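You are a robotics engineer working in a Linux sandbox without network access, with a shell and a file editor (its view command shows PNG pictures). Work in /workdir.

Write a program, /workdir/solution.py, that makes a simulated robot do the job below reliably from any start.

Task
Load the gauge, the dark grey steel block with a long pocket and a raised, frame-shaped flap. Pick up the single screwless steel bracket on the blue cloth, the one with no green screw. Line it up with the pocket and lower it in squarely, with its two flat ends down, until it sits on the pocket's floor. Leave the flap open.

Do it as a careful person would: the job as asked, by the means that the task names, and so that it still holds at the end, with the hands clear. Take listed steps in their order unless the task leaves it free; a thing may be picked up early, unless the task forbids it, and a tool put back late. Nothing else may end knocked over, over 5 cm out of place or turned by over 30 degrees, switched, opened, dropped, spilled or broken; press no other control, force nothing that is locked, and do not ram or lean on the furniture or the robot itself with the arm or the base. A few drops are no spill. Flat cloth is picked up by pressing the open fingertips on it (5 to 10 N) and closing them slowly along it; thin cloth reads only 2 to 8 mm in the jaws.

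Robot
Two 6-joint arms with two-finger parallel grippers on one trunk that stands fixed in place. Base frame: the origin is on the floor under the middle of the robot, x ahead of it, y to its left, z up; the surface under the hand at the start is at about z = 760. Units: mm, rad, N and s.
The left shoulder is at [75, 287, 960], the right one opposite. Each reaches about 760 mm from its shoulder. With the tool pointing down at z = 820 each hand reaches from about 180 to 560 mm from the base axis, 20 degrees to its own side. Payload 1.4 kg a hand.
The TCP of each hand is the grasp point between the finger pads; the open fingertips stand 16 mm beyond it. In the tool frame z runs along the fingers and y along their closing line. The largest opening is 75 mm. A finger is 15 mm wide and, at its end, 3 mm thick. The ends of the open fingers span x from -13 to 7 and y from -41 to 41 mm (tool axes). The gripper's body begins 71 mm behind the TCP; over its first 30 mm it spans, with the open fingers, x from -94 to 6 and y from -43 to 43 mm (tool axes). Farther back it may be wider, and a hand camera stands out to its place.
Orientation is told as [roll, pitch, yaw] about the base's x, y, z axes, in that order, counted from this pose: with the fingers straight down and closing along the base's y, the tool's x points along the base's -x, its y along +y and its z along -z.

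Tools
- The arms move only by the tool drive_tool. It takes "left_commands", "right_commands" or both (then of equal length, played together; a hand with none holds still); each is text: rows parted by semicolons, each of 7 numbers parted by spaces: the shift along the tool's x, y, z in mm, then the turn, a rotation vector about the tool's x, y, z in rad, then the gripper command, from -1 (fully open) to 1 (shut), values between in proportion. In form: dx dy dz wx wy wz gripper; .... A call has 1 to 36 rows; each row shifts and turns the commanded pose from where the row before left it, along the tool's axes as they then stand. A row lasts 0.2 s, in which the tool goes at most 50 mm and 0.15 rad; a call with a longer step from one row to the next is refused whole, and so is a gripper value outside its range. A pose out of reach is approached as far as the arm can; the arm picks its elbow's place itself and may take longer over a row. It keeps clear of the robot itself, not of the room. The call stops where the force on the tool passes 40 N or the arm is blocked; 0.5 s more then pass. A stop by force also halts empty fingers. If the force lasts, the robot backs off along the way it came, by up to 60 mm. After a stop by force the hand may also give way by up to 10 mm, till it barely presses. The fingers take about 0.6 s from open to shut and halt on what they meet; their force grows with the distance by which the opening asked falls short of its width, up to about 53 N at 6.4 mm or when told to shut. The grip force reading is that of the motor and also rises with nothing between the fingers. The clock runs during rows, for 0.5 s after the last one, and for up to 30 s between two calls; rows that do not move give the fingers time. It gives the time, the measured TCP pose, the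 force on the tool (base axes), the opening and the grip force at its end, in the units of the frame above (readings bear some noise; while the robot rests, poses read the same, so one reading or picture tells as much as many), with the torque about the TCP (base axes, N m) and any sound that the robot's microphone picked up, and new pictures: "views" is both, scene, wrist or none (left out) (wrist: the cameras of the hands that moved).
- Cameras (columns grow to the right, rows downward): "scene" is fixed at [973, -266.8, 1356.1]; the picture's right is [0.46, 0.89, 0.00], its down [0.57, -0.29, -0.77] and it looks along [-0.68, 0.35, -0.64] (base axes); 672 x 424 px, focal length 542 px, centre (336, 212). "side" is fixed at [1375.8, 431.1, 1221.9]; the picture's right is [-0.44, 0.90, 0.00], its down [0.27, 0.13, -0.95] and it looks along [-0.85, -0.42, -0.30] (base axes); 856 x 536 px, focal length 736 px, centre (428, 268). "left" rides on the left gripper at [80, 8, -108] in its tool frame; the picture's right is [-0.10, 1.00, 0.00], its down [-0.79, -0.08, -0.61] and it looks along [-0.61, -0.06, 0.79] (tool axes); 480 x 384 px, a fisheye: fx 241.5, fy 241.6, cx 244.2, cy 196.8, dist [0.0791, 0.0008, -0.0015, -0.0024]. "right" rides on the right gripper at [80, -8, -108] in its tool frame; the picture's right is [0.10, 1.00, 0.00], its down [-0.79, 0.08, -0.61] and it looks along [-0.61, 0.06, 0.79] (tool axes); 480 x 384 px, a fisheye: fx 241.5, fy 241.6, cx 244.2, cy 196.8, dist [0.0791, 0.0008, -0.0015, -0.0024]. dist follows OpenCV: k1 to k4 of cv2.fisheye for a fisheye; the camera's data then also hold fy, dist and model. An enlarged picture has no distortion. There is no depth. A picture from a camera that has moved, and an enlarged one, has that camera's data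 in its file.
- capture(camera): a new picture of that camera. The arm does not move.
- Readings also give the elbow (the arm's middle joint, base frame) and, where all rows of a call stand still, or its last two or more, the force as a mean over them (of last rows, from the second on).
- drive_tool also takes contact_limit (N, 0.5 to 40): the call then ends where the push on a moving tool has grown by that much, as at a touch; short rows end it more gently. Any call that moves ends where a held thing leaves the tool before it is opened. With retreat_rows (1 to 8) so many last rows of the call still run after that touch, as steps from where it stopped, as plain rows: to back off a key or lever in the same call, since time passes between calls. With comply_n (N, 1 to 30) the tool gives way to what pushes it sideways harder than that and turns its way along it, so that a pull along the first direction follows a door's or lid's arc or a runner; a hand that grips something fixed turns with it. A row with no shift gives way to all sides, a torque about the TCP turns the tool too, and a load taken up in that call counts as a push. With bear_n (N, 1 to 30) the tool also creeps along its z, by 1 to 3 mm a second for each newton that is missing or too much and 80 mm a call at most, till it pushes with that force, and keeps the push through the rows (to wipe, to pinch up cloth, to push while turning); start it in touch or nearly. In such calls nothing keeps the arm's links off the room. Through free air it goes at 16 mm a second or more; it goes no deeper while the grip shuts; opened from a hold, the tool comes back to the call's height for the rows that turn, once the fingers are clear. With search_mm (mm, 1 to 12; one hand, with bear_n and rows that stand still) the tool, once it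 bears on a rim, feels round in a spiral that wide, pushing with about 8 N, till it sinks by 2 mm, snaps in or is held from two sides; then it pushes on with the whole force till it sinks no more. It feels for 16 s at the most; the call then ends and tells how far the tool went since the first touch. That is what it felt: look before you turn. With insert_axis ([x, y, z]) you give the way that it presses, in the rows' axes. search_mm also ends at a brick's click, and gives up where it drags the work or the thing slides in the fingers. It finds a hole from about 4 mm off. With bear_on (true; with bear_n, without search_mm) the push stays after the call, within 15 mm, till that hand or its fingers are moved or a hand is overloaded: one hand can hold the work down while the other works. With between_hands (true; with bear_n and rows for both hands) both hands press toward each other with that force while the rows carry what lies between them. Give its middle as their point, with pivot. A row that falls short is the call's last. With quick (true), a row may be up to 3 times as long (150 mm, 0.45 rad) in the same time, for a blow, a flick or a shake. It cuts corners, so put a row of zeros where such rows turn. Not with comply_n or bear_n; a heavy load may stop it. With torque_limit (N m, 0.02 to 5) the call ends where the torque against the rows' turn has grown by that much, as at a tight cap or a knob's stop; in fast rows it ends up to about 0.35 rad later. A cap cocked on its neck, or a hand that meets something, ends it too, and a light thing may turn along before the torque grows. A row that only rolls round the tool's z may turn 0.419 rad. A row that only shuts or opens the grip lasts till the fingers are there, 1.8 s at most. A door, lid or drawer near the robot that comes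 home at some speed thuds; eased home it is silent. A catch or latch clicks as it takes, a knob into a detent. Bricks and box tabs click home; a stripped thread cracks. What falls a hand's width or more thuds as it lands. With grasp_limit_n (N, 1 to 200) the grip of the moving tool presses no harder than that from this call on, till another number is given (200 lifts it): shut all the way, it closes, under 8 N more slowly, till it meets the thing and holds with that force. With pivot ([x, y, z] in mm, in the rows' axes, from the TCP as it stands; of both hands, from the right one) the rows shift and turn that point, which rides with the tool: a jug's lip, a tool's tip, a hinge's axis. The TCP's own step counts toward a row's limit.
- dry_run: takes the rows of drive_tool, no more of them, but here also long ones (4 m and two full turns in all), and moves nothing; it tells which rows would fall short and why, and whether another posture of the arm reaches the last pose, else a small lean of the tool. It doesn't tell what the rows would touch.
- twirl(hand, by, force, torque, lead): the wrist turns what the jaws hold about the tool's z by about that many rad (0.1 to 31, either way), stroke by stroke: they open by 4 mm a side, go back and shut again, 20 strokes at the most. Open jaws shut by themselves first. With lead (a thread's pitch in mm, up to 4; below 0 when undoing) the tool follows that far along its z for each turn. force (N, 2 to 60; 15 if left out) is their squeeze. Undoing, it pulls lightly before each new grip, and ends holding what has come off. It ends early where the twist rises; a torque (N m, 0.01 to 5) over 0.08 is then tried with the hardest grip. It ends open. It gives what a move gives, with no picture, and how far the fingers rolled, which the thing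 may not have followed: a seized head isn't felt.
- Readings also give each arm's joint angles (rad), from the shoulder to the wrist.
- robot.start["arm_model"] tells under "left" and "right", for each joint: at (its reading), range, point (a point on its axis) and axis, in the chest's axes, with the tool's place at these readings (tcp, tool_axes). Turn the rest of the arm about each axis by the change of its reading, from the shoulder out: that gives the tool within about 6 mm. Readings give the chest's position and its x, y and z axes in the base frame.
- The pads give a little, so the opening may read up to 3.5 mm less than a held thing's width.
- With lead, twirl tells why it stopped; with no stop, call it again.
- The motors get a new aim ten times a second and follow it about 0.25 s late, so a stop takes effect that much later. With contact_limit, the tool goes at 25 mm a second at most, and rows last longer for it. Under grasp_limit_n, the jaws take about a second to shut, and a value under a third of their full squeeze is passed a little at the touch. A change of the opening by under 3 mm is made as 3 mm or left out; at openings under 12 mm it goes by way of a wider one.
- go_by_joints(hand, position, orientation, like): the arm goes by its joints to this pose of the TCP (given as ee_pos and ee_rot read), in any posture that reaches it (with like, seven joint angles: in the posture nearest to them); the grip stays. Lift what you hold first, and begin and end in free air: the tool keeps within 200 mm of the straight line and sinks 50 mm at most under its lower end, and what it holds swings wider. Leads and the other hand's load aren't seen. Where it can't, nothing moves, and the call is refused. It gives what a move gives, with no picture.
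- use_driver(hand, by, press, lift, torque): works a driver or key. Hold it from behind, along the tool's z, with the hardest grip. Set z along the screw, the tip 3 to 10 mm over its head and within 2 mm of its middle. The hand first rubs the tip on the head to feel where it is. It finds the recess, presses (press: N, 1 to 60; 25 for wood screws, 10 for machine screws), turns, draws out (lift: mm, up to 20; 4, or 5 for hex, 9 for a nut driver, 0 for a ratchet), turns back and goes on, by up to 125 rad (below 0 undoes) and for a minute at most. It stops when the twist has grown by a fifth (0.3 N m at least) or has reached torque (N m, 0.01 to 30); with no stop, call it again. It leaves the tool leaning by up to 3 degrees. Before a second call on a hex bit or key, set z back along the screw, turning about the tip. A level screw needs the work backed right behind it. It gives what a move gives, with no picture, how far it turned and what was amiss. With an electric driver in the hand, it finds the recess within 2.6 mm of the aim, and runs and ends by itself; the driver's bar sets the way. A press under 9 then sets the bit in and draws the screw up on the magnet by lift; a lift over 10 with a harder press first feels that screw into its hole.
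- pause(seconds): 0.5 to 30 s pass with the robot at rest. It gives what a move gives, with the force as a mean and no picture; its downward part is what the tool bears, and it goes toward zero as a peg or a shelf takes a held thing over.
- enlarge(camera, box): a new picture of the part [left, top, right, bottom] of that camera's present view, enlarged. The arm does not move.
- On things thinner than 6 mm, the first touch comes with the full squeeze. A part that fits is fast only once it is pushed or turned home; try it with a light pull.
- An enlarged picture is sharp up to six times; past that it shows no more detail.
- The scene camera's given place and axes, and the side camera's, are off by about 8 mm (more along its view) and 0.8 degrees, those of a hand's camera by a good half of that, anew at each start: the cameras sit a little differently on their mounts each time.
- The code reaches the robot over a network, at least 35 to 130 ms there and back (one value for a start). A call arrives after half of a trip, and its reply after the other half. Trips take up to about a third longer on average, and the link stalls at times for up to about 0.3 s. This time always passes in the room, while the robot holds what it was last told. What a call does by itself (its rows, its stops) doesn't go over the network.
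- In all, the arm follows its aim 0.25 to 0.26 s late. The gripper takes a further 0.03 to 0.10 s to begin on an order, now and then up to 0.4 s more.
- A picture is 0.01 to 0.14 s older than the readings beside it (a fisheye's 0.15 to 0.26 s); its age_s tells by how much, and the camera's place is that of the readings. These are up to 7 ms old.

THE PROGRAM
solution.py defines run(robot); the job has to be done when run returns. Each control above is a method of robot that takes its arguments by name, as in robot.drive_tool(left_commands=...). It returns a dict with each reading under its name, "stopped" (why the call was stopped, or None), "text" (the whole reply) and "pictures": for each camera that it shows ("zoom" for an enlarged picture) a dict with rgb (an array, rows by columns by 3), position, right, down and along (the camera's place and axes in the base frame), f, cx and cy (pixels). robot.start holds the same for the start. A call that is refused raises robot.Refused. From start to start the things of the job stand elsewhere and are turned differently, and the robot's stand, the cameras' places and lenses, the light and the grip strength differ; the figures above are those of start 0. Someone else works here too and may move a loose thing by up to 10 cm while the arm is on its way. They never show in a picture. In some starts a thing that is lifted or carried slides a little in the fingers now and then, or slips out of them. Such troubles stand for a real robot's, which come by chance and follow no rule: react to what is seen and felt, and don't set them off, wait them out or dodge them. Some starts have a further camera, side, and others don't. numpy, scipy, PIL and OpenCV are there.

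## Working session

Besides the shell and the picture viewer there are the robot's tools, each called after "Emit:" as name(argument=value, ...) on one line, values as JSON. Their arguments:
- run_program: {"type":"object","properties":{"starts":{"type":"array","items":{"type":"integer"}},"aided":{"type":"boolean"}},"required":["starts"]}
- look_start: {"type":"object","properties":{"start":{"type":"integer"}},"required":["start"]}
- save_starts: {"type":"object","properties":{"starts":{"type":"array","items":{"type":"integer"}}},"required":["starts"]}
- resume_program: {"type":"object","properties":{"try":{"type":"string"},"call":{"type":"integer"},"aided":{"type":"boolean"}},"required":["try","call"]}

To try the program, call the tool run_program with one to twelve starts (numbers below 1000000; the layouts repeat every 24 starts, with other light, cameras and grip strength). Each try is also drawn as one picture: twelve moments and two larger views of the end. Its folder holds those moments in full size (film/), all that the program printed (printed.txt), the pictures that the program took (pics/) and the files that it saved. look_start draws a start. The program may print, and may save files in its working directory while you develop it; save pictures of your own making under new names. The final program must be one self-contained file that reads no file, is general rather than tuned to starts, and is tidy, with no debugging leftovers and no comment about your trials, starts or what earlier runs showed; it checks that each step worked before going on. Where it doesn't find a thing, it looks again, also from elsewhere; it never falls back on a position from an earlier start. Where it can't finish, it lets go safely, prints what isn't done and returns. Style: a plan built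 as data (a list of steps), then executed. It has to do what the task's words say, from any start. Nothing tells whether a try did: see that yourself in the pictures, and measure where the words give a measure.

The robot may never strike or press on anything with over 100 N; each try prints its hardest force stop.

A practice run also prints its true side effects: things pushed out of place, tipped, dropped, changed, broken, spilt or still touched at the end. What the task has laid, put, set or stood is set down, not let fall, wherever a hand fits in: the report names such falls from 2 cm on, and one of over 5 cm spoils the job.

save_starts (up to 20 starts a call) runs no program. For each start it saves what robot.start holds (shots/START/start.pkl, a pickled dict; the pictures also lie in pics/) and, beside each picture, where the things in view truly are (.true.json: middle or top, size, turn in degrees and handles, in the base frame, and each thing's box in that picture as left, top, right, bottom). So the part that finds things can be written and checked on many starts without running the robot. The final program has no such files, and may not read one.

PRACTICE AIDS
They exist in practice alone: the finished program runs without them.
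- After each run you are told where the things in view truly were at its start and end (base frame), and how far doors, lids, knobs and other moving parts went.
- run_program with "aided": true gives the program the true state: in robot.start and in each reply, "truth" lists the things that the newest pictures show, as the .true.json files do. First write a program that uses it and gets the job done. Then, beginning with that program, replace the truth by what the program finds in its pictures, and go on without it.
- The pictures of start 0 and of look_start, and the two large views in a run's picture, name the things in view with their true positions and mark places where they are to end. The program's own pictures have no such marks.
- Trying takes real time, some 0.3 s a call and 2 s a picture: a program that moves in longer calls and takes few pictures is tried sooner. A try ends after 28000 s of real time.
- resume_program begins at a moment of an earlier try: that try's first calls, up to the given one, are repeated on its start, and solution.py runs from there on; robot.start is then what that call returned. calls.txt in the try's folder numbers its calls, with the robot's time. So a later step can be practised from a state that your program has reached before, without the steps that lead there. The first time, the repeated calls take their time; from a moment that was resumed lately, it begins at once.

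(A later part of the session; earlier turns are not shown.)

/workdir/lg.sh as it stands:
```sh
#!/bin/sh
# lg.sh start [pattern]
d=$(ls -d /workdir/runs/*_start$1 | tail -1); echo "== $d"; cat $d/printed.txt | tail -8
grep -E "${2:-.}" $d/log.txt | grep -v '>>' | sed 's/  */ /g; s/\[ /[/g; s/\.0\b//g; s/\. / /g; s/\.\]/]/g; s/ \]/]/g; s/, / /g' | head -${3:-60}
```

```bash
cd /workdir && tail -16 parts/p7_job.py; cat parts/p6_hand.py; cat parts/dev1.py parts/dev2.py
```

```text
def run(robot):
    job = Job(robot)
    for _ in range(ATTEMPTS):
        if carry_out(job, PREPARATION) and carry_out(job, job.plan):
            break
    for action in (put_away, touch_down):
        if job.holder():
            carry_out(job, [FREE_HANDS])
        if job.holder():
            carry_out(job, [Step("put the bracket down", action, (job.holder(),))])
    if not (carry_out(job, WITHDRAWAL) or carry_out(job, WITHDRAWAL)) or job.holder():
        print("Not done: the hands are not clear.")
    if not job.seated:
        print("Not done: the bracket does not sit in the gauge's pocket.")
# ----------------------------------------------------------------------------
# Cameras and hands
# ----------------------------------------------------------------------------

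AROUND = sorted(product((-1, 0, 1), repeat=2), key=norm)
LEAST_PLAY = np.outer((-1, 1), np.full(6, 0.008))   # the lags (rad) that the joints' friction alone can hold


class Setback(Exception):
    """A step did not work; the job looks again and plans anew."""


def enlarged(robot, camera, whole, points, margin):
    """A list with a close view of the points (camera axes; margin in mm), empty if out of sight."""
    pixels = whole.project(points)
    pad = margin * whole.lens["f"] / norm(points.mean(axis=0))
    border = 0 if whole.lens.get("dist") is None else np.array([50, 15])
    low = np.maximum(pixels.min(axis=0) - pad, border).astype(int)
    high = np.minimum(pixels.max(axis=0) + pad, whole.size - border).astype(int)
    if min(high - low) < 16:
        return []
    return [View(robot.enlarge(camera=camera, box=[*low.tolist(), *high.tolist()])["pictures"]["zoom"])]


def scattered_fit(model, guess, views, spread, blockers=(), on_cloth=True, trust=(15.0, 0.15)):
    """The best fit from guesses scattered by spread (mm) across the line of sight."""
    sight = unit(guess[:3, 3])
    across = unit(np.cross(sight, [0, 1, 0]))
    best = Fit(guess)
    for a, b in AROUND:
        start = shift(*spread * (a * across + b * np.cross(sight, across))) @ guess
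        fit = fit_model(model, start, views, (1.2 * spread, spread), blockers, on_cloth, (trust[0], trust[1] / 10))
        best = best_of(best, fit_model(model, fit.frame, views, np.geomspace(spread, 1, 5), blockers, on_cloth, trust))
        if best.share > (0.75 if on_cloth else 0.9):
            break
    return best


def near_fits(model, guess, views, blockers, trust):
    """Yields fits for a thing whose place is known within some millimetres."""
    yield fit_model(model, guess, views, (3, 2.2), blockers, model is GAUGE, trust)
    for depth in (0, -3, 3) if model is GAUGE else ():
        yield Fit(shift(*depth * unit(guess[:3, 3])) @ guess)
    for spread, on_cloth in ((2.0, False), (4.0, True), (4.0, False)):
        yield scattered_fit(model, guess, views, spread, blockers, on_cloth, trust)


def rough_fits(model, guess, views, blockers, camera, margin):
    """Yields fits for a thing on the cloth from guesses ever farther off, up to twice the margin."""
    yield scattered_fit(model, guess, views, 4.0, blockers)
    for a, b in AROUND:
        start = guess @ shift(0.6 * margin * a, 0.6 * margin * b)
        fit = fit_model(model, start, views, (14, 10, 7, 5), blockers, trust=(20, 20, 5, 0.02, 0.02, 0.04))
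        yield fit_model(model, fit.frame, views, (4, 3, 2), blockers)
    area = [(middle - 2 * margin, middle + 2 * margin) for middle in (camera @ guess)[:2, 3]]
    for frame in search(model, views[0], camera, area, 2):
        yield scattered_fit(model, inv(camera) @ frame, views, 5.0, blockers)


def polished(model, fit, views, blockers=(), trust=(15.0, 0.15)):
    """The fit made exact on all edges, whatever lies behind them."""
    return fit_model(model, fit.frame, views, (1.5, 1, 0.7, 0.5), blockers, False, trust)


def first_sound(model, fits, views, blockers):
    """The first of the fits that is sound once polished, or else the best."""
    best = Fit(np.eye(4))
    for fit in fits:
        best = best_of(polished(model, fit, views, blockers), best)
        if best.share > 0.85 and best.count > 80:
            break
    return best


def is_sound(model, fit):
    return fit.share > (0.86 if model is BRIDGE else 0.68) and fit.count > 110


def either_way_round(model, fit, views, blockers):
    """The polished fit, turned by half a turn if more edges bear that out."""
    if model is GAUGE:
        fits, key = (fit, scattered_fit(model, fit.frame @ GAUGE_REVERSED, views, 5.0, blockers)), support
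    else:
        fits, key = (fit, Fit(fit.frame @ HALF_TURN)), lambda each: support(each) + each.count
    return max((polished(model, each, views, blockers) for each in fits), key=key)


def followed(last, views, blockers):
    """The bracket's fit, left in its last frame unless it plainly has moved."""
    still = fit_model(BRACKET, last, views, (0.5,), blockers, False, (0.01, 0.0002))
    moved = polished(BRACKET, still, views, blockers, (1.0, 0.02))
    if moved.share < 0.85:
        others = near_fits(BRACKET, last, views, blockers, (6.0, 0.15))
        moved = max(moved, first_sound(BRACKET, others, views, blockers), key=support)
    return moved if moved.share > still.share + 0.04 and moved.count > 0.9 * still.count else still


def levelled(camera, seen, model):
    """The frame of a thing that stands on the table, from the direction in which it is seen."""
    frame, eye = camera @ seen, camera[:3, 3]
    middle = 0.0 if model is GAUGE else BRIDGE_TOP
    ray = apply(frame, (0, 0, middle)) - eye
    x, y, _ = eye + ray * (TABLE_Z + model.rest[2, 3] + middle - eye[2]) / ray[2]
    return shift(x, y, TABLE_Z) @ turn(z=yaw_of(frame)) @ model.rest


def has_green_screw(fit, view):
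    outline = view.project(apply(fit.frame, box((-36, 36), (-16, 16), (0, 26))))
    inside = cv2.fillConvexPoly(np.zeros(view.rgb.shape[:2], np.uint8), cv2.convexHull(outline.astype(np.int32)), 1)
    red, green, blue = view.blurred(1.0)[inside > 0].T
    return np.mean(green > 1.2 * np.maximum(red, blue) + 8) > 0.004


class Hand:
    """One arm with its gripper and camera.

    The motors' readings miss the true pose by a bias that changes with the posture; every
    sighting of a thing on the table renews it, so poses near that thing are exact.
    """

    def __init__(self, robot, side):
        self.robot, self.side, self.reply = robot, side, robot.start
        self.arm = Arm(robot.start, side)
        self.home = self.arm.points[0, :2] + [370, 0]
        self.aim = self.read()
        self.opening = FULL_OPENING
        self.bias = np.zeros(6)
        self.whole = View(robot.start["pictures"].get(side) or robot.capture(camera=side)["pictures"][side])
        self.mount = inv(self.read()) @ self.whole.place
        self.calibrated = False
        self.play = LEAST_PLAY
        self.grip = None
        self.load = None            # the held bracket's frame in the tool frame

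    def value(self, name):
        return self.reply[f"{self.side}_{name}"]

    def read(self):
        return as_tool(np.r_[self.value("ee_pos"), self.value("ee_rot")])

    def tool(self):
        return nudged(self.read(), self.bias)

    def camera(self):
        return self.tool() @ self.mount

    def ease(self, tools):
        return self.arm.ease(nudged(tools, -self.bias))

    def within_reach(self, tool):
        """The tool frame, drawn in toward the arm's easiest place as far as need be."""
        way = self.home - tool[:2, 3]
        tools = [shift(*part * way) @ tool for part in (0, 0.1, 0.2, 0.3)]
        return tools[np.argmax(np.minimum(self.ease(tools), 0.08))]

    def drive(self, aims, speed=25.0, rest=1, **options):
        """Sends the commanded pose through the aims at speed (mm a row); a stop is a setback."""
        grip = 1 - 2 * self.opening / FULL_OPENING
        rows, ends, start = [], [], self.aim
        for aim in list(aims) + [aims[-1] if len(aims) else start] * rest:
            step = gap(start, aim)
            count = max(1, int(np.ceil(max(norm(step[:3]), 200 * norm(step[3:])) / speed)))
            for _ in range(count):
                rows.append([*(step.reshape(2, 3) / count @ start[:3, :3]).ravel(), grip])
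                start = nudged(start, step / count)
                ends.append(start)
        for first in range(0, len(rows), 36):
            text = "; ".join(" ".join(f"{x:.6f}" for x in row) for row in rows[first:first + 36])
            self.reply = self.robot.drive_tool(**{f"{self.side}_commands": text}, **options)
            self.aim = ends[min(first + 36, len(rows)) - 1]
            lag = gap(self.aim, self.read())
            fell_short = "out of reach" in self.reply["text"] or norm(lag[:3]) > 45 or norm(lag[3:]) > 0.25
            if self.reply["stopped"] or fell_short:
                self.aim = self.read()
                raise Setback(f"the {self.side} hand stopped: {self.reply['stopped'] or 'it fell short'}")

    def move(self, goals, speed=25.0):
        """Goes through the true poses."""
        self.drive(nudged(goals, -self.bias), speed)

    def lags(self):
        """How far each joint trails its command."""
        commanded, measured = self.arm.solve([self.aim, self.read()])[0]
        return commanded - measured

    def feel_play(self):
        """Raises and lowers the arm a little to learn how far its shoulder trails either way."""
        angles, self.play = self.arm.solve(self.aim)[0], LEAST_PLAY.copy()
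        for way, change in enumerate((-0.045, 0.045)):
            angles[0, SHOULDER] += change
            self.drive(self.arm.forward(angles)[0], 4.0)
            self.play[way, SHOULDER] = self.lags()[SHOULDER]

    def note_play(self):
        """In free air, friction alone holds whatever lags there are."""
        self.play = np.sort([*self.play, self.lags()], axis=0)[::2]

    def creep(self, step, wiggle=0.0):
        """A small step (see nudged), then a dying wiggle (rad) about the upright.

        The shoulder's play is taken up first, and a part of the strain beyond the joints' play
        is let off, so that the push stays light where the steps go against a wall.
        """
        (before, after), met = self.arm.solve([self.aim, nudged(self.aim, step)])
        if not met.all():
            raise Setback(f"the {self.side} hand is at the end of its reach")
        lags, change = self.lags(), (after - before)[SHOULDER]
        within_play = np.clip(lags, *self.play)
        trim = 0.3 * (within_play - lags)
        if abs(change) > 0.002:
            slack = self.play[int(change > 0), SHOULDER] - within_play[SHOULDER]
            trim[SHOULDER] += np.sign(slack) * max(0.0, 0.8 * abs(slack) - 0.003)
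        aims = self.arm.forward(np.array([before, after]) + trim)[0]
        swings = [nudged(aims[1], [0, 0, 0, 0, 0, wiggle * part]) for part in (1, -1, 0.7, -0.5, 0) if wiggle]
        self.drive([*aims, *swings], 2.5)

    def settle(self, goal, within=1.2):
        """Works off what the soft joints leave between the hand and a true pose."""
        for _ in range(8):
            miss = gap(self.tool(), goal)
            if norm(miss[:3]) < within and norm(miss[3:]) < within * 0.012:
                return
            self.drive([nudged(self.aim, 0.8 * miss)], 8.0)

    def set_opening(self, opening, **options):
        self.opening = opening
        self.drive([], rest=3, **options)

    def holds(self):
        return self.grip is not None and -4.5 < self.value("gripper_width") - self.grip.width < 2.5

    def hold(self):
        """The grip as it truly is."""
        return self.grip._replace(frame=inv(self.load))

    def release(self):
        """Takes the strain off the arm, so that it doesn't spring aside, and opens the fingers."""
        self.drive([self.read()], 4.0)
        opening, self.load, self.grip = loosened(self.grip), None, None
        self.set_opening(opening)

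    def rise(self, height):
        tool = self.tool()
        goals = [shift(z=min(height, 50)) @ tool]
        if height > 50:
            goals.append(self.within_reach(shift(z=height) @ tool))
        self.move(goals, 10.0)

    def blockers(self, with_load=True):
        back = inv(self.mount)
        result = [(hand_model(round(self.value("gripper_width"))).solids, back)]
        if with_load and self.load is not None:
            result.append((BRACKET.solids, back @ self.load))
        return result

    def close_view(self, frame, points, margin):
        return enlarged(self.robot, self.side, self.whole, apply(frame, points), margin)

    def calibrate(self):
        """Finds where the camera sits on its mount from the outlines of the open fingers."""
        fingers, trust = hand_model(FULL_OPENING), (8.0, 0.006)
        rough = scattered_fit(fingers, inv(self.mount), [self.whole], 5.0, on_cloth=False, trust=trust)
        guess = rough.frame if rough.share > 0.7 else inv(self.mount)
        views = []
        for side in (-1, 1):
            views += self.close_view(guess, box((-20, 6), (side * 37, side * 48), (-20, 16)), 8)
        fine = scattered_fit(fingers, guess, views, 2.0, on_cloth=False, trust=trust)
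        self.calibrated = fine.share > 0.6
        self.mount = inv(fine.frame if self.calibrated else guess)

    def anchor(self, seen, model):
        """Renews the bias from a thing that stands on the table; gives that thing's frame."""
        ground = self.mount @ seen @ inv(model.rest)
        sensed = self.read() @ ground
        axis = np.cross(sensed[:3, 2], [0, 0, 1])
        self.bias = np.r_[0, 0, 0, unit(axis) * tilt_of(sensed)]
        self.bias[2] = TABLE_Z - (self.tool() @ ground)[2, 3]
        return self.tool() @ ground @ model.rest

    def sight(self, expected, margin, *models):
        """The frame of a thing on the cloth within margin (mm) of where it is expected, or None."""
        camera, blockers = self.camera(), self.blockers()
        guess, corners = inv(camera) @ expected, models[0].corners
        views = self.close_view(guess, corners[corners[:, 2] < 50], margin)
        for model in models if views else ():
            fit = first_sound(model, rough_fits(model, guess, views, blockers, camera, margin), views, blockers)
            fit = either_way_round(model, fit, views, blockers)
            if is_sound(model, fit) and tilt_of(camera @ fit.frame) < 0.2:
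                return levelled(camera, fit.frame, model) if model is BRIDGE else self.anchor(fit.frame, model)
        return None

    def between_jaws(self, expected):
        """The bracket's frame in the tool frame if it is seen near the expected one, else None."""
        guess, blockers = inv(self.mount) @ expected, self.blockers(False)
        views = self.close_view(guess, BRACKET.corners, 12)
        for model, least in ((BRACKET, 0.72), (BRIDGE, 0.86)):
            fit = first_sound(model, near_fits(model, guess, views, blockers, (8.0, 0.2)), views, blockers)
            if fit.share > least and fit.count > 60:
                return self.mount @ fit.frame
        return None


# ---- development hooks
import pickle,time,os,traceback
np.set_printoptions(suppress=True,precision=2,linewidth=200)
LOGF=open('log.txt','w')
def log(*a): print(*a,file=LOGF,flush=True)
def six(T): return np.r_[T[:3,3],Rotation.from_matrix(T[:3,:3]).as_euler('xyz')/DEG]
def deg6(s): return np.r_[s[:3],s[3:]/DEG]
PICS={}
class Spy:
    def __init__(s,robot): s.r=robot;s.start=robot.start;s.n=0;s.truth={};s.note(robot.start);s.f=open('replies.txt','w')
    def note(s,r):
        for t in r.get('truth') or []: s.truth[t['name'].split()[0]]=t
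    def __getattr__(s,k):
        def f(**kw):
            s.n+=1;r=getattr(s.r,k)(**kw);s.note(r)
            for p in r.get('pictures',{}).values(): p['n']=s.n;PICS[s.n]=p
            print('##',s.n,k,{a:str(b)[:80] for a,b in kw.items()},'\n',r['text'],file=s.f,flush=True)
            return r
        return f
    def B(s): b=s.truth['screwless'];return shift(*b['centre'][:2],760)@turn(z=b['yaw']*DEG)
    def G(s): p=s.truth['pocket'];return shift(*p['top'][:2],775)@turn(z=p['yaw']*DEG)
FITS={};REG={}
_fit=fit_model
def fit_model(model,guess,views,reaches,blockers=(),*a,**k):
    f=_fit(model,guess,views,reaches,blockers,*a,**k);key='B' if model is BRACKET else 'R' if model is BRIDGE else 'G' if model is GAUGE else 'F'
    REG[id(f)]=(f,[(v.lens.get('n',0),key,(None,f.share,f.frame,list(blockers),f.count)) for v in views])
    for n,k,x in REG[id(f)][1]: FITS.setdefault(n,{})[k]=x
    return f
def dump(): pickle.dump((FITS,PICS),open('fits.pkl','wb'))
import sys
def _wrap(name,post=None):
    f=globals()[name]
    def g(*a,**k):
        t=time.process_time();log(R.n,'>>',name)
        try: r=f(*a,**k)
        except Exception as e: log(R.n,'!!',name,repr(e),truth());raise
        if post: post(r,*a)
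        log(R.n,'<<',name,'cpu %.1f'%(time.process_time()-t),truth());return r
    globals()[name]=g
def truth():
    b=R.truth.get('screwless')
    return (b['centre'],b['yaw'],b['tilt'],b['foot_top_z']) if b else ''
def desc(a):
    if isinstance(a,Hand): return a.side
    if isinstance(a,Grip): return 'grip w%.0f %s cost %.2f'%(a.width,deg6(as_vector(a.frame)).round(),a.cost)
    if isinstance(a,Entry): return 'entry %d %d'%(a.end,a.side)
    if isinstance(a,np.ndarray): return str(six(a).round())
    return str(a)
_wrap('make_plan',lambda r,job:[log('    plan',s.words,[desc(a) for a in s.arguments]) for s in job.plan[:-4]]+[log('    plan G',six(job.gauge),'B',six(job.bracket))])
for _n in('look_over','pick_up','set_down','line_up','lower_in','let_go','inspect'): _wrap(_n)
TR=[]
def _fw(r,j,h,e): log(R.n,'WAY',r,h.side[0],'w%.0f'%h.grip.width,e.end,e.side,'ease %.2f'%h.arm.ease(h.aim)[0],''.join(TR));TR.clear()
_wrap('feel_way_in',_fw)
def _wm(cls,name,post):
    f=getattr(cls,name)
    def g(*a,**k):
        r=f(*a,**k);post(r,*a);return r
    setattr(cls,name,g)
_best=best_of
def best_of(*fits):
    b=_best(*fits)
    if id(b) in REG:
        for n,k,x in REG[id(b)][1]: FITS[n][k]=x
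    return b
_fol=followed
def followed(*a): return best_of(_fol(*a))
_ewr=either_way_round
def either_way_round(*a): return best_of(_ewr(*a))
def sh(): return ' '.join('%s%.2f/%d'%(k,v[1],v[4]) for k,v in FITS.get(R.n,{}).items())
_wm(Hand,'sight',lambda r,h,e,*a:log(R.n,'sight',h.side,sh(),None if r is None else deg6(gap(e,r))[[0,1,5]].round(1),'bias',deg6(h.bias)[2:5].round(1)))
_wm(Hand,'between_jaws',lambda r,h,e:log(R.n,'jaws',sh(),None if r is None else six(inv(e)@r).round(1),h.value('gripper_width')))
_wm(Hand,'calibrate',lambda r,h:log(R.n,'cal',sh(),six(h.mount).round(1)))
_wm(Hand,'feel_play',lambda r,h:log(R.n,'play',(h.play[:,1]*1e3).round()))
_wm(Job,'find_from_afar',lambda r,j,*m:log(R.n,'afar',sh(),None if r is None else six(r)[[0,1,5]].round()))
_wm(Job,'find_by_hand',lambda r,j,h,m:log(R.n,'byhand',h.side,sh(),None if r is None else six(r)))
LAST={}
def _m(r,j,h,e):
    LAST['t']='F %s lag %s'%((j.gauge[:3,:3].T@h.value('force')).round(),(h.lags()*1e3).round())
    if h.load is None: log(R.n,'measure',sh(),six(r))
_wm(Job,'measure',_m)
def _l(r,e,b):
    f=sys._getframe(3);st=f.f_locals.get('stage');k='-' if st is None else str([s is st for s in STAGES].index(True));TR.append(k)
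    log(R.n,' L',k,sh(),r.round(1),LAST.get('t'),truth()[3] if truth() else '')
_wm(Entry,'lengths',_l)
PREPARATION[2]=PREPARATION[2]._replace(action=make_plan)
_run=run
def run(robot):
    global R
    R=Spy(robot);R.Refused=robot.Refused
    try: _run(R)
    finally: dump()
```

Emit:
run_program(starts=[53,54,57,86,88,94,95,61,52,48], aided=true)

```text
start 53: the program ran to its end; ended at 127 s after 83 calls; force stops 0; side effects: none; picture: runs/018_start53/film.png
truly, at the start (base frame, mm): screwless steel bracket middle [445.0, 124.0, 770.0], turned -162.0 degrees; pocket of the gauge top [410.0, 9.0, 769.0], turned -30.0 degrees; flap of the gauge middle [427.0, 38.0, 821.0], turned to 100.0 degrees (shut 0.0, open 100.0); steel pocket gauge middle [408.0, 6.0, 772.0], turned -30.0 degrees; brown liner paper middle [420.0, 450.0, 760.0], its own corners [[557.0, 289.0, 760.0], [533.0, 628.0, 760.0], [283.0, 611.0, 760.0], [307.0, 272.0, 760.0]], 100% lying open
truly, at the end (base frame, mm): screwless steel bracket middle [410.0, 9.0, 780.0], turned 150.0 degrees; pocket of the gauge top [410.0, 9.0, 769.0], turned -30.0 degrees; flap of the gauge middle [427.0, 38.0, 821.0], turned to 100.0 degrees (shut 0.0, open 100.0); steel pocket gauge middle [408.0, 6.0, 772.0], turned -30.0 degrees; cream rag middle [540.0, -493.0, 777.0], its own corners [[533.0, -516.0, 761.0], [449.0, -507.0, 779.0], [533.0, -364.0, 761.0], [624.0, -503.0, 761.0]], 35% lying open
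truly, parts that move: flap of the gauge turns from 0 (shut) to 100 (open) degrees: 100 at the start, 100 to 100 on the way, 100 at the end
Could not take the hands clear: the left hand has no free way.
Could not take the hands clear: the left hand has no free way.
Not done: the hands are not clear.

start 54: the program ran to its end; ended at 180 s after 121 calls; force stops 0; side effects: none; picture: runs/018_start54/film.png
truly, at the start (base frame, mm): screwless steel bracket middle [430.0, 66.0, 770.0], turned 161.0 degrees; pocket of the gauge top [454.0, -38.0, 769.0], turned 19.0 degrees; flap of the gauge middle [443.0, -6.0, 821.0], turned to 100.0 degrees (shut 0.0, open 100.0); steel pocket gauge middle [455.0, -42.0, 772.0], turned 19.0 degrees; brown liner paper middle [470.0, 400.0, 760.0], its own corners [[607.0, 239.0, 760.0], [583.0, 578.0, 760.0], [333.0, 561.0, 760.0], [357.0, 222.0, 760.0]], 100% lying open
truly, at the end (base frame, mm): screwless steel bracket middle [454.0, -38.0, 780.0], turned 19.0 degrees; pocket of the gauge top [454.0, -38.0, 769.0], turned 19.0 degrees; brown liner paper middle [470.0, 400.0, 760.0], its own corners [[607.0, 239.0, 760.0], [583.0, 578.0, 760.0], [333.0, 561.0, 760.0], [357.0, 222.0, 760.0]], 100% lying open; cream rag middle [590.0, -543.0, 777.0], its own corners [[583.0, -566.0, 761.0], [499.0, -557.0, 779.0], [583.0, -414.0, 761.0], [674.0, -553.0, 761.0]], 35% lying open; flap of the gauge middle [443.0, -6.0, 821.0], turned to 100.0 degrees (shut 0.0, open 100.0); steel pocket gauge middle [455.0, -42.0, 772.0], turned 19.0 degrees
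truly, parts that move: flap of the gauge turns from 0 (shut) to 100 (open) degrees: 100 at the start, 100 to 100 on the way, 100 at the end

start 57: the program ran to its end; ended at 401 s after 287 calls; force stops 0; side effects: none; picture: runs/018_start57/film.png
truly, at the start (base frame, mm): screwless steel bracket middle [661.0, 149.0, 770.0], turned -179.0 degrees; pocket of the gauge top [478.0, -163.0, 769.0], turned 120.0 degrees; flap of the gauge middle [449.0, -180.0, 821.0], turned to 100.0 degrees (shut 0.0, open 100.0); steel pocket gauge middle [482.0, -161.0, 772.0], turned 120.0 degrees; brown liner paper middle [420.0, 450.0, 760.0], its own corners [[556.0, 289.0, 760.0], [533.0, 629.0, 760.0], [283.0, 611.0, 760.0], [307.0, 272.0, 760.0]], 100% lying open
truly, at the end (base frame, mm): screwless steel bracket middle [356.0, -53.0, 770.0], turned 81.0 degrees; pocket of the gauge top [478.0, -163.0, 769.0], turned 120.0 degrees; brown liner paper middle [420.0, 450.0, 760.0], its own corners [[556.0, 289.0, 760.0], [533.0, 629.0, 760.0], [283.0, 611.0, 760.0], [307.0, 272.0, 760.0]], 100% lying open; flap of the gauge middle [449.0, -180.0, 821.0], turned to 100.0 degrees (shut 0.0, open 100.0); cream rag middle [540.0, -493.0, 777.0], its own corners [[533.0, -516.0, 761.0], [449.0, -506.0, 779.0], [533.0, -363.0, 761.0], [624.0, -503.0, 761.0]], 35% lying open; steel pocket gauge middle [482.0, -161.0, 772.0], turned 120.0 degrees
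truly, parts that move: flap of the gauge turns from 0 (shut) to 100 (open) degrees: 100 at the start, 100 to 100 on the way, 100 at the end
Could not pick up the bracket: the bracket is not where it was.
Could not line it up with the pocket: this hold does not reach into the pocket.
Could not look at the gauge: the gauge stands otherwise than it seemed.
Could not look at the gauge: the gauge stands otherwise than it seemed.
Could not look at the gauge: the gauge stands otherwise than it seemed.
Could not look at the gauge: the gauge stands otherwise than it seemed.
Could not look at the gauge: the gauge stands otherwise than it seemed.
Could not look at the gauge: the gauge stands otherwise than it seemed.
Could not look at the gauge: the gauge stands otherwise than it seemed.
Not done: the bracket does not sit in the gauge's pocket.

start 86: the program ran to its end; ended at 274 s after 138 calls; force stops 0; side effects: none; picture: runs/018_start86/film.png
truly, at the start (base frame, mm): screwless steel bracket middle [693.0, 105.0, 770.0], turned 123.0 degrees; pocket of the gauge top [668.0, -115.0, 769.0], turned -104.0 degrees; brown liner paper middle [470.0, 450.0, 760.0], its own corners [[607.0, 289.0, 760.0], [583.0, 628.0, 760.0], [333.0, 611.0, 760.0], [357.0, 272.0, 760.0]], 100% lying open
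truly, at the end (base frame, mm): screwless steel bracket middle [668.0, -115.0, 780.0], turned 77.0 degrees; pocket of the gauge top [668.0, -115.0, 769.0], turned -104.0 degrees; brown liner paper middle [470.0, 450.0, 760.0], its own corners [[607.0, 289.0, 760.0], [583.0, 628.0, 760.0], [333.0, 611.0, 760.0], [357.0, 272.0, 760.0]], 100% lying open; cream rag middle [590.0, -493.0, 777.0], its own corners [[583.0, -516.0, 761.0], [499.0, -507.0, 779.0], [583.0, -364.0, 761.0], [674.0, -503.0, 761.0]], 35% lying open
truly, parts that move: flap of the gauge turns from 0 (shut) to 100 (open) degrees: 100 at the start, 100 to 100 on the way, 100 at the end
Could not pick up the bracket: the bracket is not where it was.

start 88: the program ran to its end; ended at 119 s after 81 calls; force stops 0; side effects: none; picture: runs/018_start88/film.png
truly, at the start (base frame, mm): screwless steel bracket middle [385.0, 135.0, 770.0], turned 17.0 degrees; pocket of the gauge top [398.0, -188.0, 769.0], turned -1.0 degrees; flap of the gauge middle [399.0, -154.0, 821.0], turned to 100.0 degrees (shut 0.0, open 100.0); steel pocket gauge middle [398.0, -192.0, 772.0], turned -1.0 degrees; brown liner paper middle [420.0, 350.0, 760.0], its own corners [[556.0, 189.0, 760.0], [533.0, 529.0, 760.0], [283.0, 511.0, 760.0], [307.0, 172.0, 760.0]], 100% lying open
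truly, at the end (base frame, mm): screwless steel bracket middle [398.0, -188.0, 780.0], turned -1.0 degrees; pocket of the gauge top [398.0, -188.0, 769.0], turned -1.0 degrees; brown liner paper middle [420.0, 350.0, 760.0], its own corners [[556.0, 189.0, 760.0], [533.0, 529.0, 760.0], [283.0, 511.0, 760.0], [307.0, 172.0, 760.0]], 100% lying open; flap of the gauge middle [399.0, -154.0, 821.0], turned to 100.0 degrees (shut 0.0, open 100.0); steel pocket gauge middle [398.0, -192.0, 772.0], turned -1.0 degrees; cream rag middle [540.0, -593.0, 777.0], its own corners [[533.0, -616.0, 761.0], [449.0, -606.0, 779.0], [533.0, -463.0, 761.0], [624.0, -603.0, 761.0]], 35% lying open
truly, parts that move: flap of the gauge turns from 0 (shut) to 100 (open) degrees: 100 at the start, 100 to 100 on the way, 100 at the end

start 94: the program ran to its end; ended at 107 s after 75 calls; force stops 0; side effects: none; picture: runs/018_start94/film.png
truly, at the start (base frame, mm): screwless steel bracket middle [446.0, 86.0, 770.0], turned 99.0 degrees; pocket of the gauge top [422.0, -218.0, 769.0], turned -47.0 degrees; flap of the gauge middle [447.0, -195.0, 821.0], turned to 100.0 degrees (shut 0.0, open 100.0); steel pocket gauge middle [419.0, -221.0, 772.0], turned -47.0 degrees; brown liner paper middle [420.0, 350.0, 760.0], its own corners [[556.0, 189.0, 760.0], [533.0, 529.0, 760.0], [283.0, 511.0, 760.0], [307.0, 172.0, 760.0]], 100% lying open
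truly, at the end (base frame, mm): screwless steel bracket middle [422.0, -218.0, 780.0], turned 133.0 degrees; pocket of the gauge top [422.0, -218.0, 769.0], turned -47.0 degrees; brown liner paper middle [420.0, 350.0, 760.0], its own corners [[556.0, 189.0, 760.0], [533.0, 529.0, 760.0], [283.0, 511.0, 760.0], [307.0, 172.0, 760.0]], 100% lying open; flap of the gauge middle [447.0, -195.0, 821.0], turned to 100.0 degrees (shut 0.0, open 100.0); steel pocket gauge middle [419.0, -221.0, 772.0], turned -47.0 degrees; cream rag middle [540.0, -593.0, 777.0], its own corners [[533.0, -616.0, 761.0], [449.0, -606.0, 779.0], [533.0, -463.0, 761.0], [624.0, -603.0, 761.0]], 35% lying open
truly, parts that move: flap of the gauge turns from 0 (shut) to 100 (open) degrees: 100 at the start, 100 to 100 on the way, 100 at the end

start 95: the program ran to its end; ended at 104 s after 73 calls; force stops 0; side effects: none; picture: runs/018_start95/film.png
truly, at the start (base frame, mm): screwless steel bracket middle [464.0, -88.0, 770.0], turned 6.0 degrees; pocket of the gauge top [464.0, -314.0, 769.0], turned 102.0 degrees; flap of the gauge middle [431.0, -321.0, 821.0], turned to 100.0 degrees (shut 0.0, open 100.0); brown liner paper middle [470.0, 400.0, 760.0], its own corners [[607.0, 239.0, 760.0], [583.0, 578.0, 760.0], [333.0, 561.0, 760.0], [357.0, 222.0, 760.0]], 100% lying open; steel pocket gauge middle [468.0, -313.0, 772.0], turned 102.0 degrees
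truly, at the end (base frame, mm): screwless steel bracket middle [464.0, -314.0, 780.0], turned -78.0 degrees; pocket of the gauge top [464.0, -314.0, 769.0], turned 102.0 degrees; flap of the gauge middle [431.0, -321.0, 821.0], turned to 100.0 degrees (shut 0.0, open 100.0); steel pocket gauge middle [468.0, -313.0, 772.0], turned 102.0 degrees; brown liner paper middle [470.0, 400.0, 760.0], its own corners [[607.0, 239.0, 760.0], [583.0, 578.0, 760.0], [333.0, 561.0, 760.0], [357.0, 222.0, 760.0]], 100% lying open; cream rag middle [590.0, -543.0, 777.0], its own corners [[583.0, -566.0, 761.0], [499.0, -557.0, 779.0], [583.0, -414.0, 761.0], [674.0, -553.0, 761.0]], 35% lying open
truly, parts that move: flap of the gauge turns from 0 (shut) to 100 (open) degrees: 100 at the start, 100 to 100 on the way, 100 at the end
Could not take the hands clear: the right hand has no free way.
Could not take the hands clear: the right hand has no free way.
Not done: the hands are not clear.

start 61: the program ran to its end; ended at 123 s after 92 calls; force stops 0; side effects: none; picture: runs/018_start61/film.png
truly, at the start (base frame, mm): screwless steel bracket middle [372.0, 92.0, 770.0], turned 62.0 degrees; pocket of the gauge top [389.0, -151.0, 769.0], turned -172.0 degrees; flap of the gauge middle [394.0, -184.0, 821.0], turned to 100.0 degrees (shut 0.0, open 100.0); steel pocket gauge middle [388.0, -147.0, 772.0], turned -172.0 degrees; brown liner paper middle [420.0, 400.0, 760.0], its own corners [[556.0, 239.0, 760.0], [533.0, 579.0, 760.0], [283.0, 561.0, 760.0], [307.0, 222.0, 760.0]], 100% lying open
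truly, at the end (base frame, mm): screwless steel bracket middle [389.0, -151.0, 780.0], turned 8.0 degrees; pocket of the gauge top [389.0, -151.0, 769.0], turned -172.0 degrees; brown liner paper middle [420.0, 400.0, 760.0], its own corners [[556.0, 239.0, 760.0], [533.0, 579.0, 760.0], [283.0, 561.0, 760.0], [307.0, 222.0, 760.0]], 100% lying open; flap of the gauge middle [394.0, -184.0, 821.0], turned to 100.0 degrees (shut 0.0, open 100.0); steel pocket gauge middle [389.0, -147.0, 772.0], turned -172.0 degrees; cream rag middle [540.0, -543.0, 777.0], its own corners [[533.0, -566.0, 761.0], [449.0, -556.0, 779.0], [533.0, -413.0, 761.0], [624.0, -553.0, 761.0]], 35% lying open
truly, parts that move: flap of the gauge turns from 0 (shut) to 100 (open) degrees: 100 at the start, 100 to 100 on the way, 100 at the end
Could not pick up the bracket: the bracket is not where it was.

start 52: the program ran to its end; ended at 153 s after 88 calls; force stops 0; side effects: none; picture: runs/018_start52/film.png
truly, at the start (base frame, mm): screwless steel bracket middle [456.0, 114.0, 770.0], turned -72.0 degrees; pocket of the gauge top [544.0, -90.0, 769.0], turned 152.0 degrees; flap of the gauge middle [528.0, -120.0, 821.0], turned to 100.0 degrees (shut 0.0, open 100.0); steel pocket gauge middle [546.0, -86.0, 772.0], turned 152.0 degrees; brown liner paper middle [420.0, 400.0, 760.0], its own corners [[557.0, 239.0, 760.0], [533.0, 578.0, 760.0], [283.0, 561.0, 760.0], [307.0, 222.0, 760.0]], 100% lying open
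truly, at the end (base frame, mm): screwless steel bracket middle [544.0, -90.0, 780.0], turned -28.0 degrees; pocket of the gauge top [544.0, -90.0, 769.0], turned 152.0 degrees; brown liner paper middle [420.0, 400.0, 760.0], its own corners [[557.0, 239.0, 760.0], [533.0, 578.0, 760.0], [283.0, 561.0, 760.0], [307.0, 222.0, 760.0]], 100% lying open; cream rag middle [540.0, -543.0, 777.0], its own corners [[533.0, -566.0, 761.0], [449.0, -557.0, 779.0], [533.0, -414.0, 761.0], [624.0, -553.0, 761.0]], 35% lying open; flap of the gauge middle [528.0, -120.0, 821.0], turned to 100.0 degrees (shut 0.0, open 100.0)
truly, parts that move: flap of the gauge turns from 0 (shut) to 100 (open) degrees: 100 at the start, 100 to 100 on the way, 100 at the end

start 48: the program ran to its end; ended at 177 s after 109 calls; force stops 0; side effects: none; picture: runs/018_start48/film.png
truly, at the start (base frame, mm): screwless steel bracket middle [609.0, 75.0, 770.0], turned 24.0 degrees; pocket of the gauge top [574.0, -87.0, 769.0], turned -126.0 degrees; flap of the gauge middle [601.0, -107.0, 821.0], turned to 100.0 degrees (shut 0.0, open 100.0); steel pocket gauge middle [571.0, -84.0, 772.0], turned -126.0 degrees
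truly, at the end (base frame, mm): screwless steel bracket middle [574.0, -87.0, 780.0], turned 53.0 degrees; pocket of the gauge top [574.0, -87.0, 769.0], turned -127.0 degrees; brown liner paper middle [420.0, 450.0, 760.0], its own corners [[556.0, 289.0, 760.0], [533.0, 629.0, 760.0], [283.0, 611.0, 760.0], [307.0, 272.0, 760.0]], 100% lying open; cream rag middle [540.0, -493.0, 777.0], its own corners [[533.0, -516.0, 761.0], [449.0, -506.0, 779.0], [533.0, -363.0, 761.0], [624.0, -503.0, 761.0]], 35% lying open
truly, parts that move: flap of the gauge turns from 0 (shut) to 100 (open) degrees: 100 at the start, 100 to 100 on the way, 100 at the end
```

```bash
cd /workdir && ./lg.sh 57 'sight|jaws|afar|plan |!!|byhand' 70 | cut -c1-190; cat parts/p5_kin.py
```

```text
== /workdir/runs/018_start57
Could not look at the gauge: the gauge stands otherwise than it seemed.
Could not look at the gauge: the gauge stands otherwise than it seemed.
Could not look at the gauge: the gauge stands otherwise than it seemed.
Could not look at the gauge: the gauge stands otherwise than it seemed.
Could not look at the gauge: the gauge stands otherwise than it seemed.
Could not look at the gauge: the gauge stands otherwise than it seemed.
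Could not look at the gauge: the gauge stands otherwise than it seemed.
Not done: the bracket does not sit in the gauge's pocket.
2 afar G1.00/797 [485 -158 120]
4 afar B0.96/401 [667 156 -179]
 plan look at the gauge ['right' '[-11 -0 28 180 24 -0]']
 plan pick up the bracket ['left' 'grip w12 [-8 -0 26 0 -48 180] cost 0.51']
 plan set it down for a better grip ['left' '[470 40 760 0 0 -140]']
 plan pick up the bracket ['right' 'grip w12 [-11 -0 28 0 -24 180] cost 0.17']
 plan G [485.39 -157.83 775 0 0 120.01] B [666.87 155.51 760 0 0 -179.04]
5 << make_plan cpu 2.3 ([661 149 770] -179 0 [760 780])
10 sight right G1.00/649 [-5.1 -0.5 -1.1] bias [-2.1 -2.4 3.4]
15 sight left B1.00/241 [-7.1 -15.9 0.6] bias [-14.7 0.4 4.2]
18 sight left B0.96/313 [-1.7 0.2 0.3] bias [-14.7 0.6 4.3]
22 sight left B0.98/368 [0.1 -0.6 -0.2] bias [-14.5 0.6 4.4]
32 jaws B0.99/314 [0.1 0.4 0.8 0.1 0 -0.1] 31.7
38 jaws B0.99/240 [-0.3 -0.1 1.5 -0.2 0.1 -0] 10.5
40 jaws B1.00/242 [-0 0.1 -0 0 0 -0] 10.5
57 sight right None bias [-2.1 -2.4 3.4]
58 sight right B1.00/415 [4.1 25.8 0] bias [-7.6 -3.8 2.5]
61 sight right B0.98/399 [0.2 0.9 -0.2] bias [-7.5 -3.9 2.4]
64 sight right B0.03/7 R0.04/10 None bias [-7.5 -3.9 2.4]
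64 !! pick_up Setback('the bracket is not where it was') ([477 142 770] -141 0 [760 780])
67 afar G0.90/708 [480 -158 119]
78 afar B0.95/322 [500 159 -142]
 plan look at the gauge ['right' '[16 -0 28 180 12 -0]']
 plan pick up the bracket ['left' 'grip w12 [-12 -0 28 0 -12 180] cost 0.00']
 plan set it down for a better grip ['left' '[350 -40 760 0 0 80]']
 plan pick up the bracket ['right' 'grip w12 [-16 0 28 0 -12 0] cost 0.00']
 plan G [480.25 -158.34 775 -0 -0 118.95] B [499.62 158.64 760 0 0 -141.51]
79 << make_plan cpu 2.6 ([477 142 770] -141 0 [760 780])
81 sight right G0.99/714 [1.4 0.9 -0.2] bias [-4.7 -2.4 3.8]
84 sight left B0.95/259 [-20.9 -24 0.2] bias [-4 -0.4 3.7]
87 sight left B0.98/408 [-0.8 -0.6 0.2] bias [-3.3 -0.1 4.2]
90 sight left B0.99/403 [-0.4 -0.6 -0.1] bias [-3 -0.1 4.3]
93 jaws B1.00/406 [0.7 0.6 0.1 -0.1 -0.1 -0] 32.1
101 jaws B0.99/282 [0.1 -0.1 -0.4 0 0 -0.1] 10.3
104 jaws B1.00/283 [-0 0.1 0.1 0.1 0.1 0.1] 10.3
120 sight right G0.97/403 [-9.1 6.3 0.9] bias [-3 -4.2 2.4]
121 sight right B0.91/392 [8.3 32.1 0.4] bias [-4.9 -3.3 1.9]
124 sight right B0.91/386 [-0.6 0.1 -0.1] bias [-1.8 -3.9 2]
127 sight right B0.93/397 [0.3 -0.3 -0.1] bias [-1.9 -3.9 1.9]
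130 jaws B0.92/399 [-0.6 0 -0.8 0.1 0.1 -0] 31.9
133 jaws B0.99/195 [0.4 -0 0.4 0 -0.1 -0] 10.3
140 afar G0.87/803 [501 -134 120]
140 !! line_up Setback('this hold does not reach into the pocket') ([359 -24 799] 81 1 [788 810])
147 afar G0.87/795 [501 -134 120]
 plan set it down for a better grip ['right' '[350 -40 760 0 0 80]']
 plan look at the gauge ['left' '[-8 -1 26 -172 44 6]']
 plan pick up the bracket ['left' 'grip w12 [-8 -1 26 -8 -44 -174] cost 0.75']
 plan G [501.34 -133.72 775 0 0 119.86] B [355.48 -12.4 788.13 0.89 0.82 80.13]
148 << make_plan cpu 1.3 ([360 -24 800] 81 1 [789 811])
150 jaws B0.99/196 [0 -0 -0 -0.1 -0 0.1] 10.3
166 sight left G0.91/682 [-28.1 -45.1 0.4] bias [-14.2 1.8 3.6]
166 !! look_over Setback('the gauge stands otherwise than it seemed') ([356 -53 770] 81 0 [760 780])
173 afar G0.90/798 [501 -134 120]
184 afar B0.86/336 [387 -25 80]
 plan look at the gauge ['left' '[-8 -1 26 -172 44 6]']
 plan pick up the bracket ['left' 'grip w12 [-8 -1 26 -8 -44 -174] cost 0.75']
 plan G [501.11 -134.06 775 0 0 119.65] B [387.26 -25.16 760 0 0 80.12]
184 << make_plan cpu 1.3 ([356 -53 770] 81 0 [760 780])
186 sight left G0.91/683 [-25.2 -42.4 0.9] bias [-14.8 1.8 3.7]
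186 !! look_over Setback('the gauge stands otherwise than it seemed') ([356 -53 770] 81 0 [760 780])
193 afar G0.90/812 [501 -134 120]
204 afar B0.88/339 [387 -25 80]
 plan look at the gauge ['left' '[-8 -1 26 -172 44 6]']
 plan pick up the bracket ['left' 'grip w12 [-8 -1 26 -8 -44 -174] cost 0.75']
 plan G [501.13 -134.05 775 0 0 119.66] B [387.26 -25.16 760 0 0 80.12]
204 << make_plan cpu 1.4 ([356 -53 770] 81 0 [760 780])
206 sight left G0.92/685 [-25.4 -42.7 0.8] bias [-14.8 1.8 3.7]
206 !! look_over Setback('the gauge stands otherwise than it seemed') ([356 -53 770] 81 0 [760 780])
213 afar G0.91/813 [501 -134 120]
224 afar B0.88/340 [387 -25 80]
# ----------------------------------------------------------------------------
# Reach and clearance
# ----------------------------------------------------------------------------

DOWN = pose(np.diag([-1.0, 1.0, -1.0]))
SHOULDER = 1            # the joint that lifts the arm
TRUNK_FRONT = 150.0     # the robot keeps a hand's camera ahead of this x
WRIST_BODIES = [box((-15, 100), (-22, 22), (-134, -102)), box((-84, -4), (-40, 40), (-270, -101))]
WRIST_SOLIDS = [solid(body) for body in WRIST_BODIES]


def camera_bounds(tools):
    """The least x, y and z of the hand camera's housing, for each tool frame."""
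    tools = np.reshape(tools, (-1, 4, 4))
    return (tools[:, :3, :3] @ WRIST_BODIES[0].T).min(axis=2) + tools[:, :3, 3]


class Arm:
    """An arm's kinematics, for many poses at once."""

    def __init__(self, reading, side):
        model = reading["arm_model"][side]
        chest = pose(np.transpose(reading["chest axes"]), reading["chest position"])
        real = norm(model["axis"], axis=1) > 0.5
        self.at = np.array(model["at"])[real]
        self.limits = np.array(model["range"])[real]
        self.points = apply(chest, model["point"])[real]
        self.axes = unit(np.array(model["axis"])[real] @ chest[:3, :3].T)
        self.tool = chest @ pose(np.transpose(model["tool_axes"]), model["tcp"])

    def forward(self, angles):
        """Tool frames, and each joint's point and axis."""
        frames = np.tile(np.eye(4), (len(angles), 1, 1))
        points, axes = [], []
        for point, axis, change in zip(self.points, self.axes, (angles - self.at).T):
            points.append(frames[:, :3, :3] @ point + frames[:, :3, 3])
            axes.append(frames[:, :3, :3] @ axis)
            joint = np.tile(np.eye(4), (len(angles), 1, 1))
            joint[:, :3, :3] = Rotation.from_rotvec(change[:, None] * axis).as_matrix()
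            joint[:, :3, 3] = point - joint[:, :3, :3] @ point
            frames = frames @ joint
        return frames @ self.tool, np.stack(points, 1), np.stack(axes, 1)

    def solve(self, goals):
        """Joint angles for the tool frames, and whether these are met."""
        goals = np.reshape(goals, (-1, 4, 4))
        angles = np.tile(self.at, (len(goals), 1))
        for _ in range(16):
            tools, points, axes = self.forward(angles)
            twist = Rotation.from_matrix(goals[:, :3, :3] @ tools[:, :3, :3].transpose(0, 2, 1))
            miss = np.c_[(goals[:, :3, 3] - tools[:, :3, 3]) / 300, twist.as_rotvec()]
            rates = np.concatenate([np.cross(axes, tools[:, None, :3, 3] - points) / 300, axes], axis=2)
            damped = rates @ rates.transpose(0, 2, 1) + 1e-3 * np.eye(6)
            step = np.linalg.solve(damped, rates @ miss[..., None])[..., 0]
            angles = angles + step / np.maximum(1, norm(step, axis=1, keepdims=True) / 0.5)
            angles = np.clip(angles, *(self.limits + [-0.3, 0.3]).T)
        return angles, norm(miss, axis=1) < 1e-3

    def ease(self, goals):
        """How far (rad) each tool frame is from a joint's limit, a stretched elbow or the trunk."""
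        angles, met = self.solve(goals)
        points = self.forward(angles)[1]
        bones = norm(points[:, 2] - points[:, 1], axis=1) + norm(points[:, 3] - points[:, 2], axis=1)
        spare = (bones - norm(points[:, 3] - points[:, 1], axis=1)) / 220
        room = np.minimum(angles - self.limits[:, 0], self.limits[:, 1] - angles).min(axis=1)
        ahead = (camera_bounds(goals)[:, 0] - TRUNK_FRONT) / 130
        return np.where(met, np.min([room, spare, ahead], axis=0), -1.0)


GAUGE_SKIN = np.vstack([GAUGE.points[GAUGE.kind == OUTLINE][::4], GAUGE.corners,
                        apply(FLAP, box(range(-40, 41, 10), (0,), range(10, 61, 10))),
                        box(range(-60, 61, 15), (-25, -18.3, 18.3), (0,))])
FLAP_SKIN = GAUGE_SKIN[GAUGE_SKIN[:, 2] > 10]


def distance(frames, solids, points):
    """The least distance (at the safe side) from the points to solids that ride with each frame."""
    frames = np.reshape(frames, (-1, 4, 4))
    local = ((points - frames[:, None, :3, 3]) @ frames[:, :3, :3]).astype(np.float32)
    least = np.full(len(frames), np.inf)
    for planes in solids:
        planes = planes.astype(np.float32)
        outside = reduce(np.maximum, (local @ plane[:3] + plane[3] for plane in planes))
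        least = np.minimum(least, outside.min(axis=1))
    return least


def clearance(tools, opening, gauge, skin=GAUGE_SKIN):
    """The gap between the hand and the gauge with its flap."""
    return distance(tools, hand_model(round(opening)).solids + WRIST_SOLIDS, apply(gauge, skin))


def as_vector(tool):
    """A tool frame as the robot tells it: x, y, z, roll, pitch, yaw."""
    return np.r_[tool[:3, 3], Rotation.from_matrix((tool @ DOWN)[:3, :3]).as_euler("xyz")]


def as_tool(vector):
    return pose(Rotation.from_euler("xyz", vector[3:]).as_matrix(), vector[:3]) @ DOWN


def trace(start, vias, goal, pitch=20.0):
    """Tool frames along straight legs through the via points, turning evenly on the way."""
    start, goal = as_vector(start), as_vector(goal)
    places = np.array([start[:3], *vias, goal[:3]])
    across = np.r_[0, np.cumsum(norm(np.diff(places[:, :2], axis=0), axis=1) + 0.01)]
    knots = np.c_[places, start[3:] + np.outer(across / across[-1], goal[3:] - start[3:])]
    vectors = []
    for first, last in zip(knots, knots[1:]):
        count = 1 + int(max(norm((last - first)[:3]), 200 * norm((last - first)[3:])) / pitch)
        vectors += list(np.linspace(first, last, count + 1)[1:])
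    return np.array([as_tool(vector) for vector in vectors])


def route(hand, goal, gauge):
    """A way for the hand to goal that keeps off the flap; a load goes round it, low over the cloth."""
    start = hand.tool()
    ends = np.array([start[:3, 3], goal[:3, 3]])
    level, top = ends[:, 2].max(), max(ends[:, 2].max(), TABLE_Z + 160)

    def room(tools):
        gaps = clearance(tools, max(hand.opening, hand.value("gripper_width")), gauge, FLAP_SKIN)
        if hand.load is not None:
            gaps = np.minimum(gaps, distance(tools @ hand.load, BRACKET.solids, apply(gauge, FLAP_SKIN)))
        return gaps

    def beside(radius, angle):
        return np.r_[apply(gauge, [radius * np.cos(angle), 30 + radius * np.sin(angle), 0])[:2], level]

    ways = [[]]
    if hand.load is not None:
        for radius, angle in product((120, 160, 210, 260), np.arange(0, 360, 20) * DEG):
            ways.append([beside(radius, angle)])
            for arc in (-3.2, -2.1, -1.0, 1.0, 2.1, 3.2):
                ways.append([beside(radius, angle + part) for part in np.linspace(0, arc, 4)])
        ways.sort(key=lambda vias: norm(np.diff([ends[0], *vias, ends[1]], axis=0), axis=1).sum())
    for inward, middle in product((0, 0.2, 0.4), ([], [hand.home])):
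        first, last = ends[:, :2] + inward * (hand.home - ends[:, :2])
        ways.append([np.r_[place, top] for place in (first, *middle, last)])

    end_room = room(np.array([start, goal]))
    least_ease = min(0.04, hand.ease([start, goal]).min() - 0.02)
    for slope, vias in product((0.15, 0.03), ways):
        tools = trace(start, vias, goal)
        away = norm(tools[:, None, :3, 3] - ends, axis=2)
        needed = np.minimum(30.0, (np.minimum(0.8 * end_room, end_room - 1) + slope * away).min(axis=1))
        if all(np.all(room(tools[::k]) > needed[::k]) and np.all(hand.ease(tools[::k]) > least_ease) for k in (5, 1)):
            return tools
    return None


# ----------------------------------------------------------------------------
# Ways to hold the bracket
# ----------------------------------------------------------------------------

# frame is the tool's in the bracket's; seats tells whether the grip is steady enough for the pocket.
Grip = namedtuple("Grip", "frame opening width force cost seats")


def all_grips():
    """Across the bridge beside its tab, or lengthwise by the legs; leaning gives the arm more reach."""
    grips = []
    for yaw, lean in product((0, np.pi), range(0, 49, 4)):
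        leaning = DOWN @ turn(y=-lean * DEG)
        for x, side, twist in product((-14, 25), (0, -6, 6, -13, 13), (0, -12, 12)):
            frame = shift(x, 0, BRIDGE_TOP - SHEET / 2) @ turn(z=yaw + twist * DEG) @ turn(side * DEG) @ leaning
            cost = abs(lean - 12) / 70 + (side / 11) ** 2 + abs(twist) / 15 + 0.8 * (x > 0)
            grips.append(Grip(frame @ shift(z=-8.5), 32.0, 2 * BRIDGE_HALF[1], 15 if abs(side) > 8 else 200, cost,
                              x < 0 and abs(side) < 8 and twist == 0))
        frame = turn(z=yaw + np.pi / 2) @ leaning
        tips = apply(frame, [[6, 0, 16], [-5.5, 0, 16]])
        frame = shift(*-tips.mean(axis=0)[:2], 6 - tips[:, 2].min()) @ frame
        grips.append(Grip(frame, FULL_OPENING, 2 * BRIDGE_HALF[0], 200, 0.3 + abs(lean - 12) / 120, True))
    return grips


GRIPS = all_grips()


def loosened(grip):
    """The opening at which the fingers let go."""
    return min(FULL_OPENING, grip.width + 14)
```

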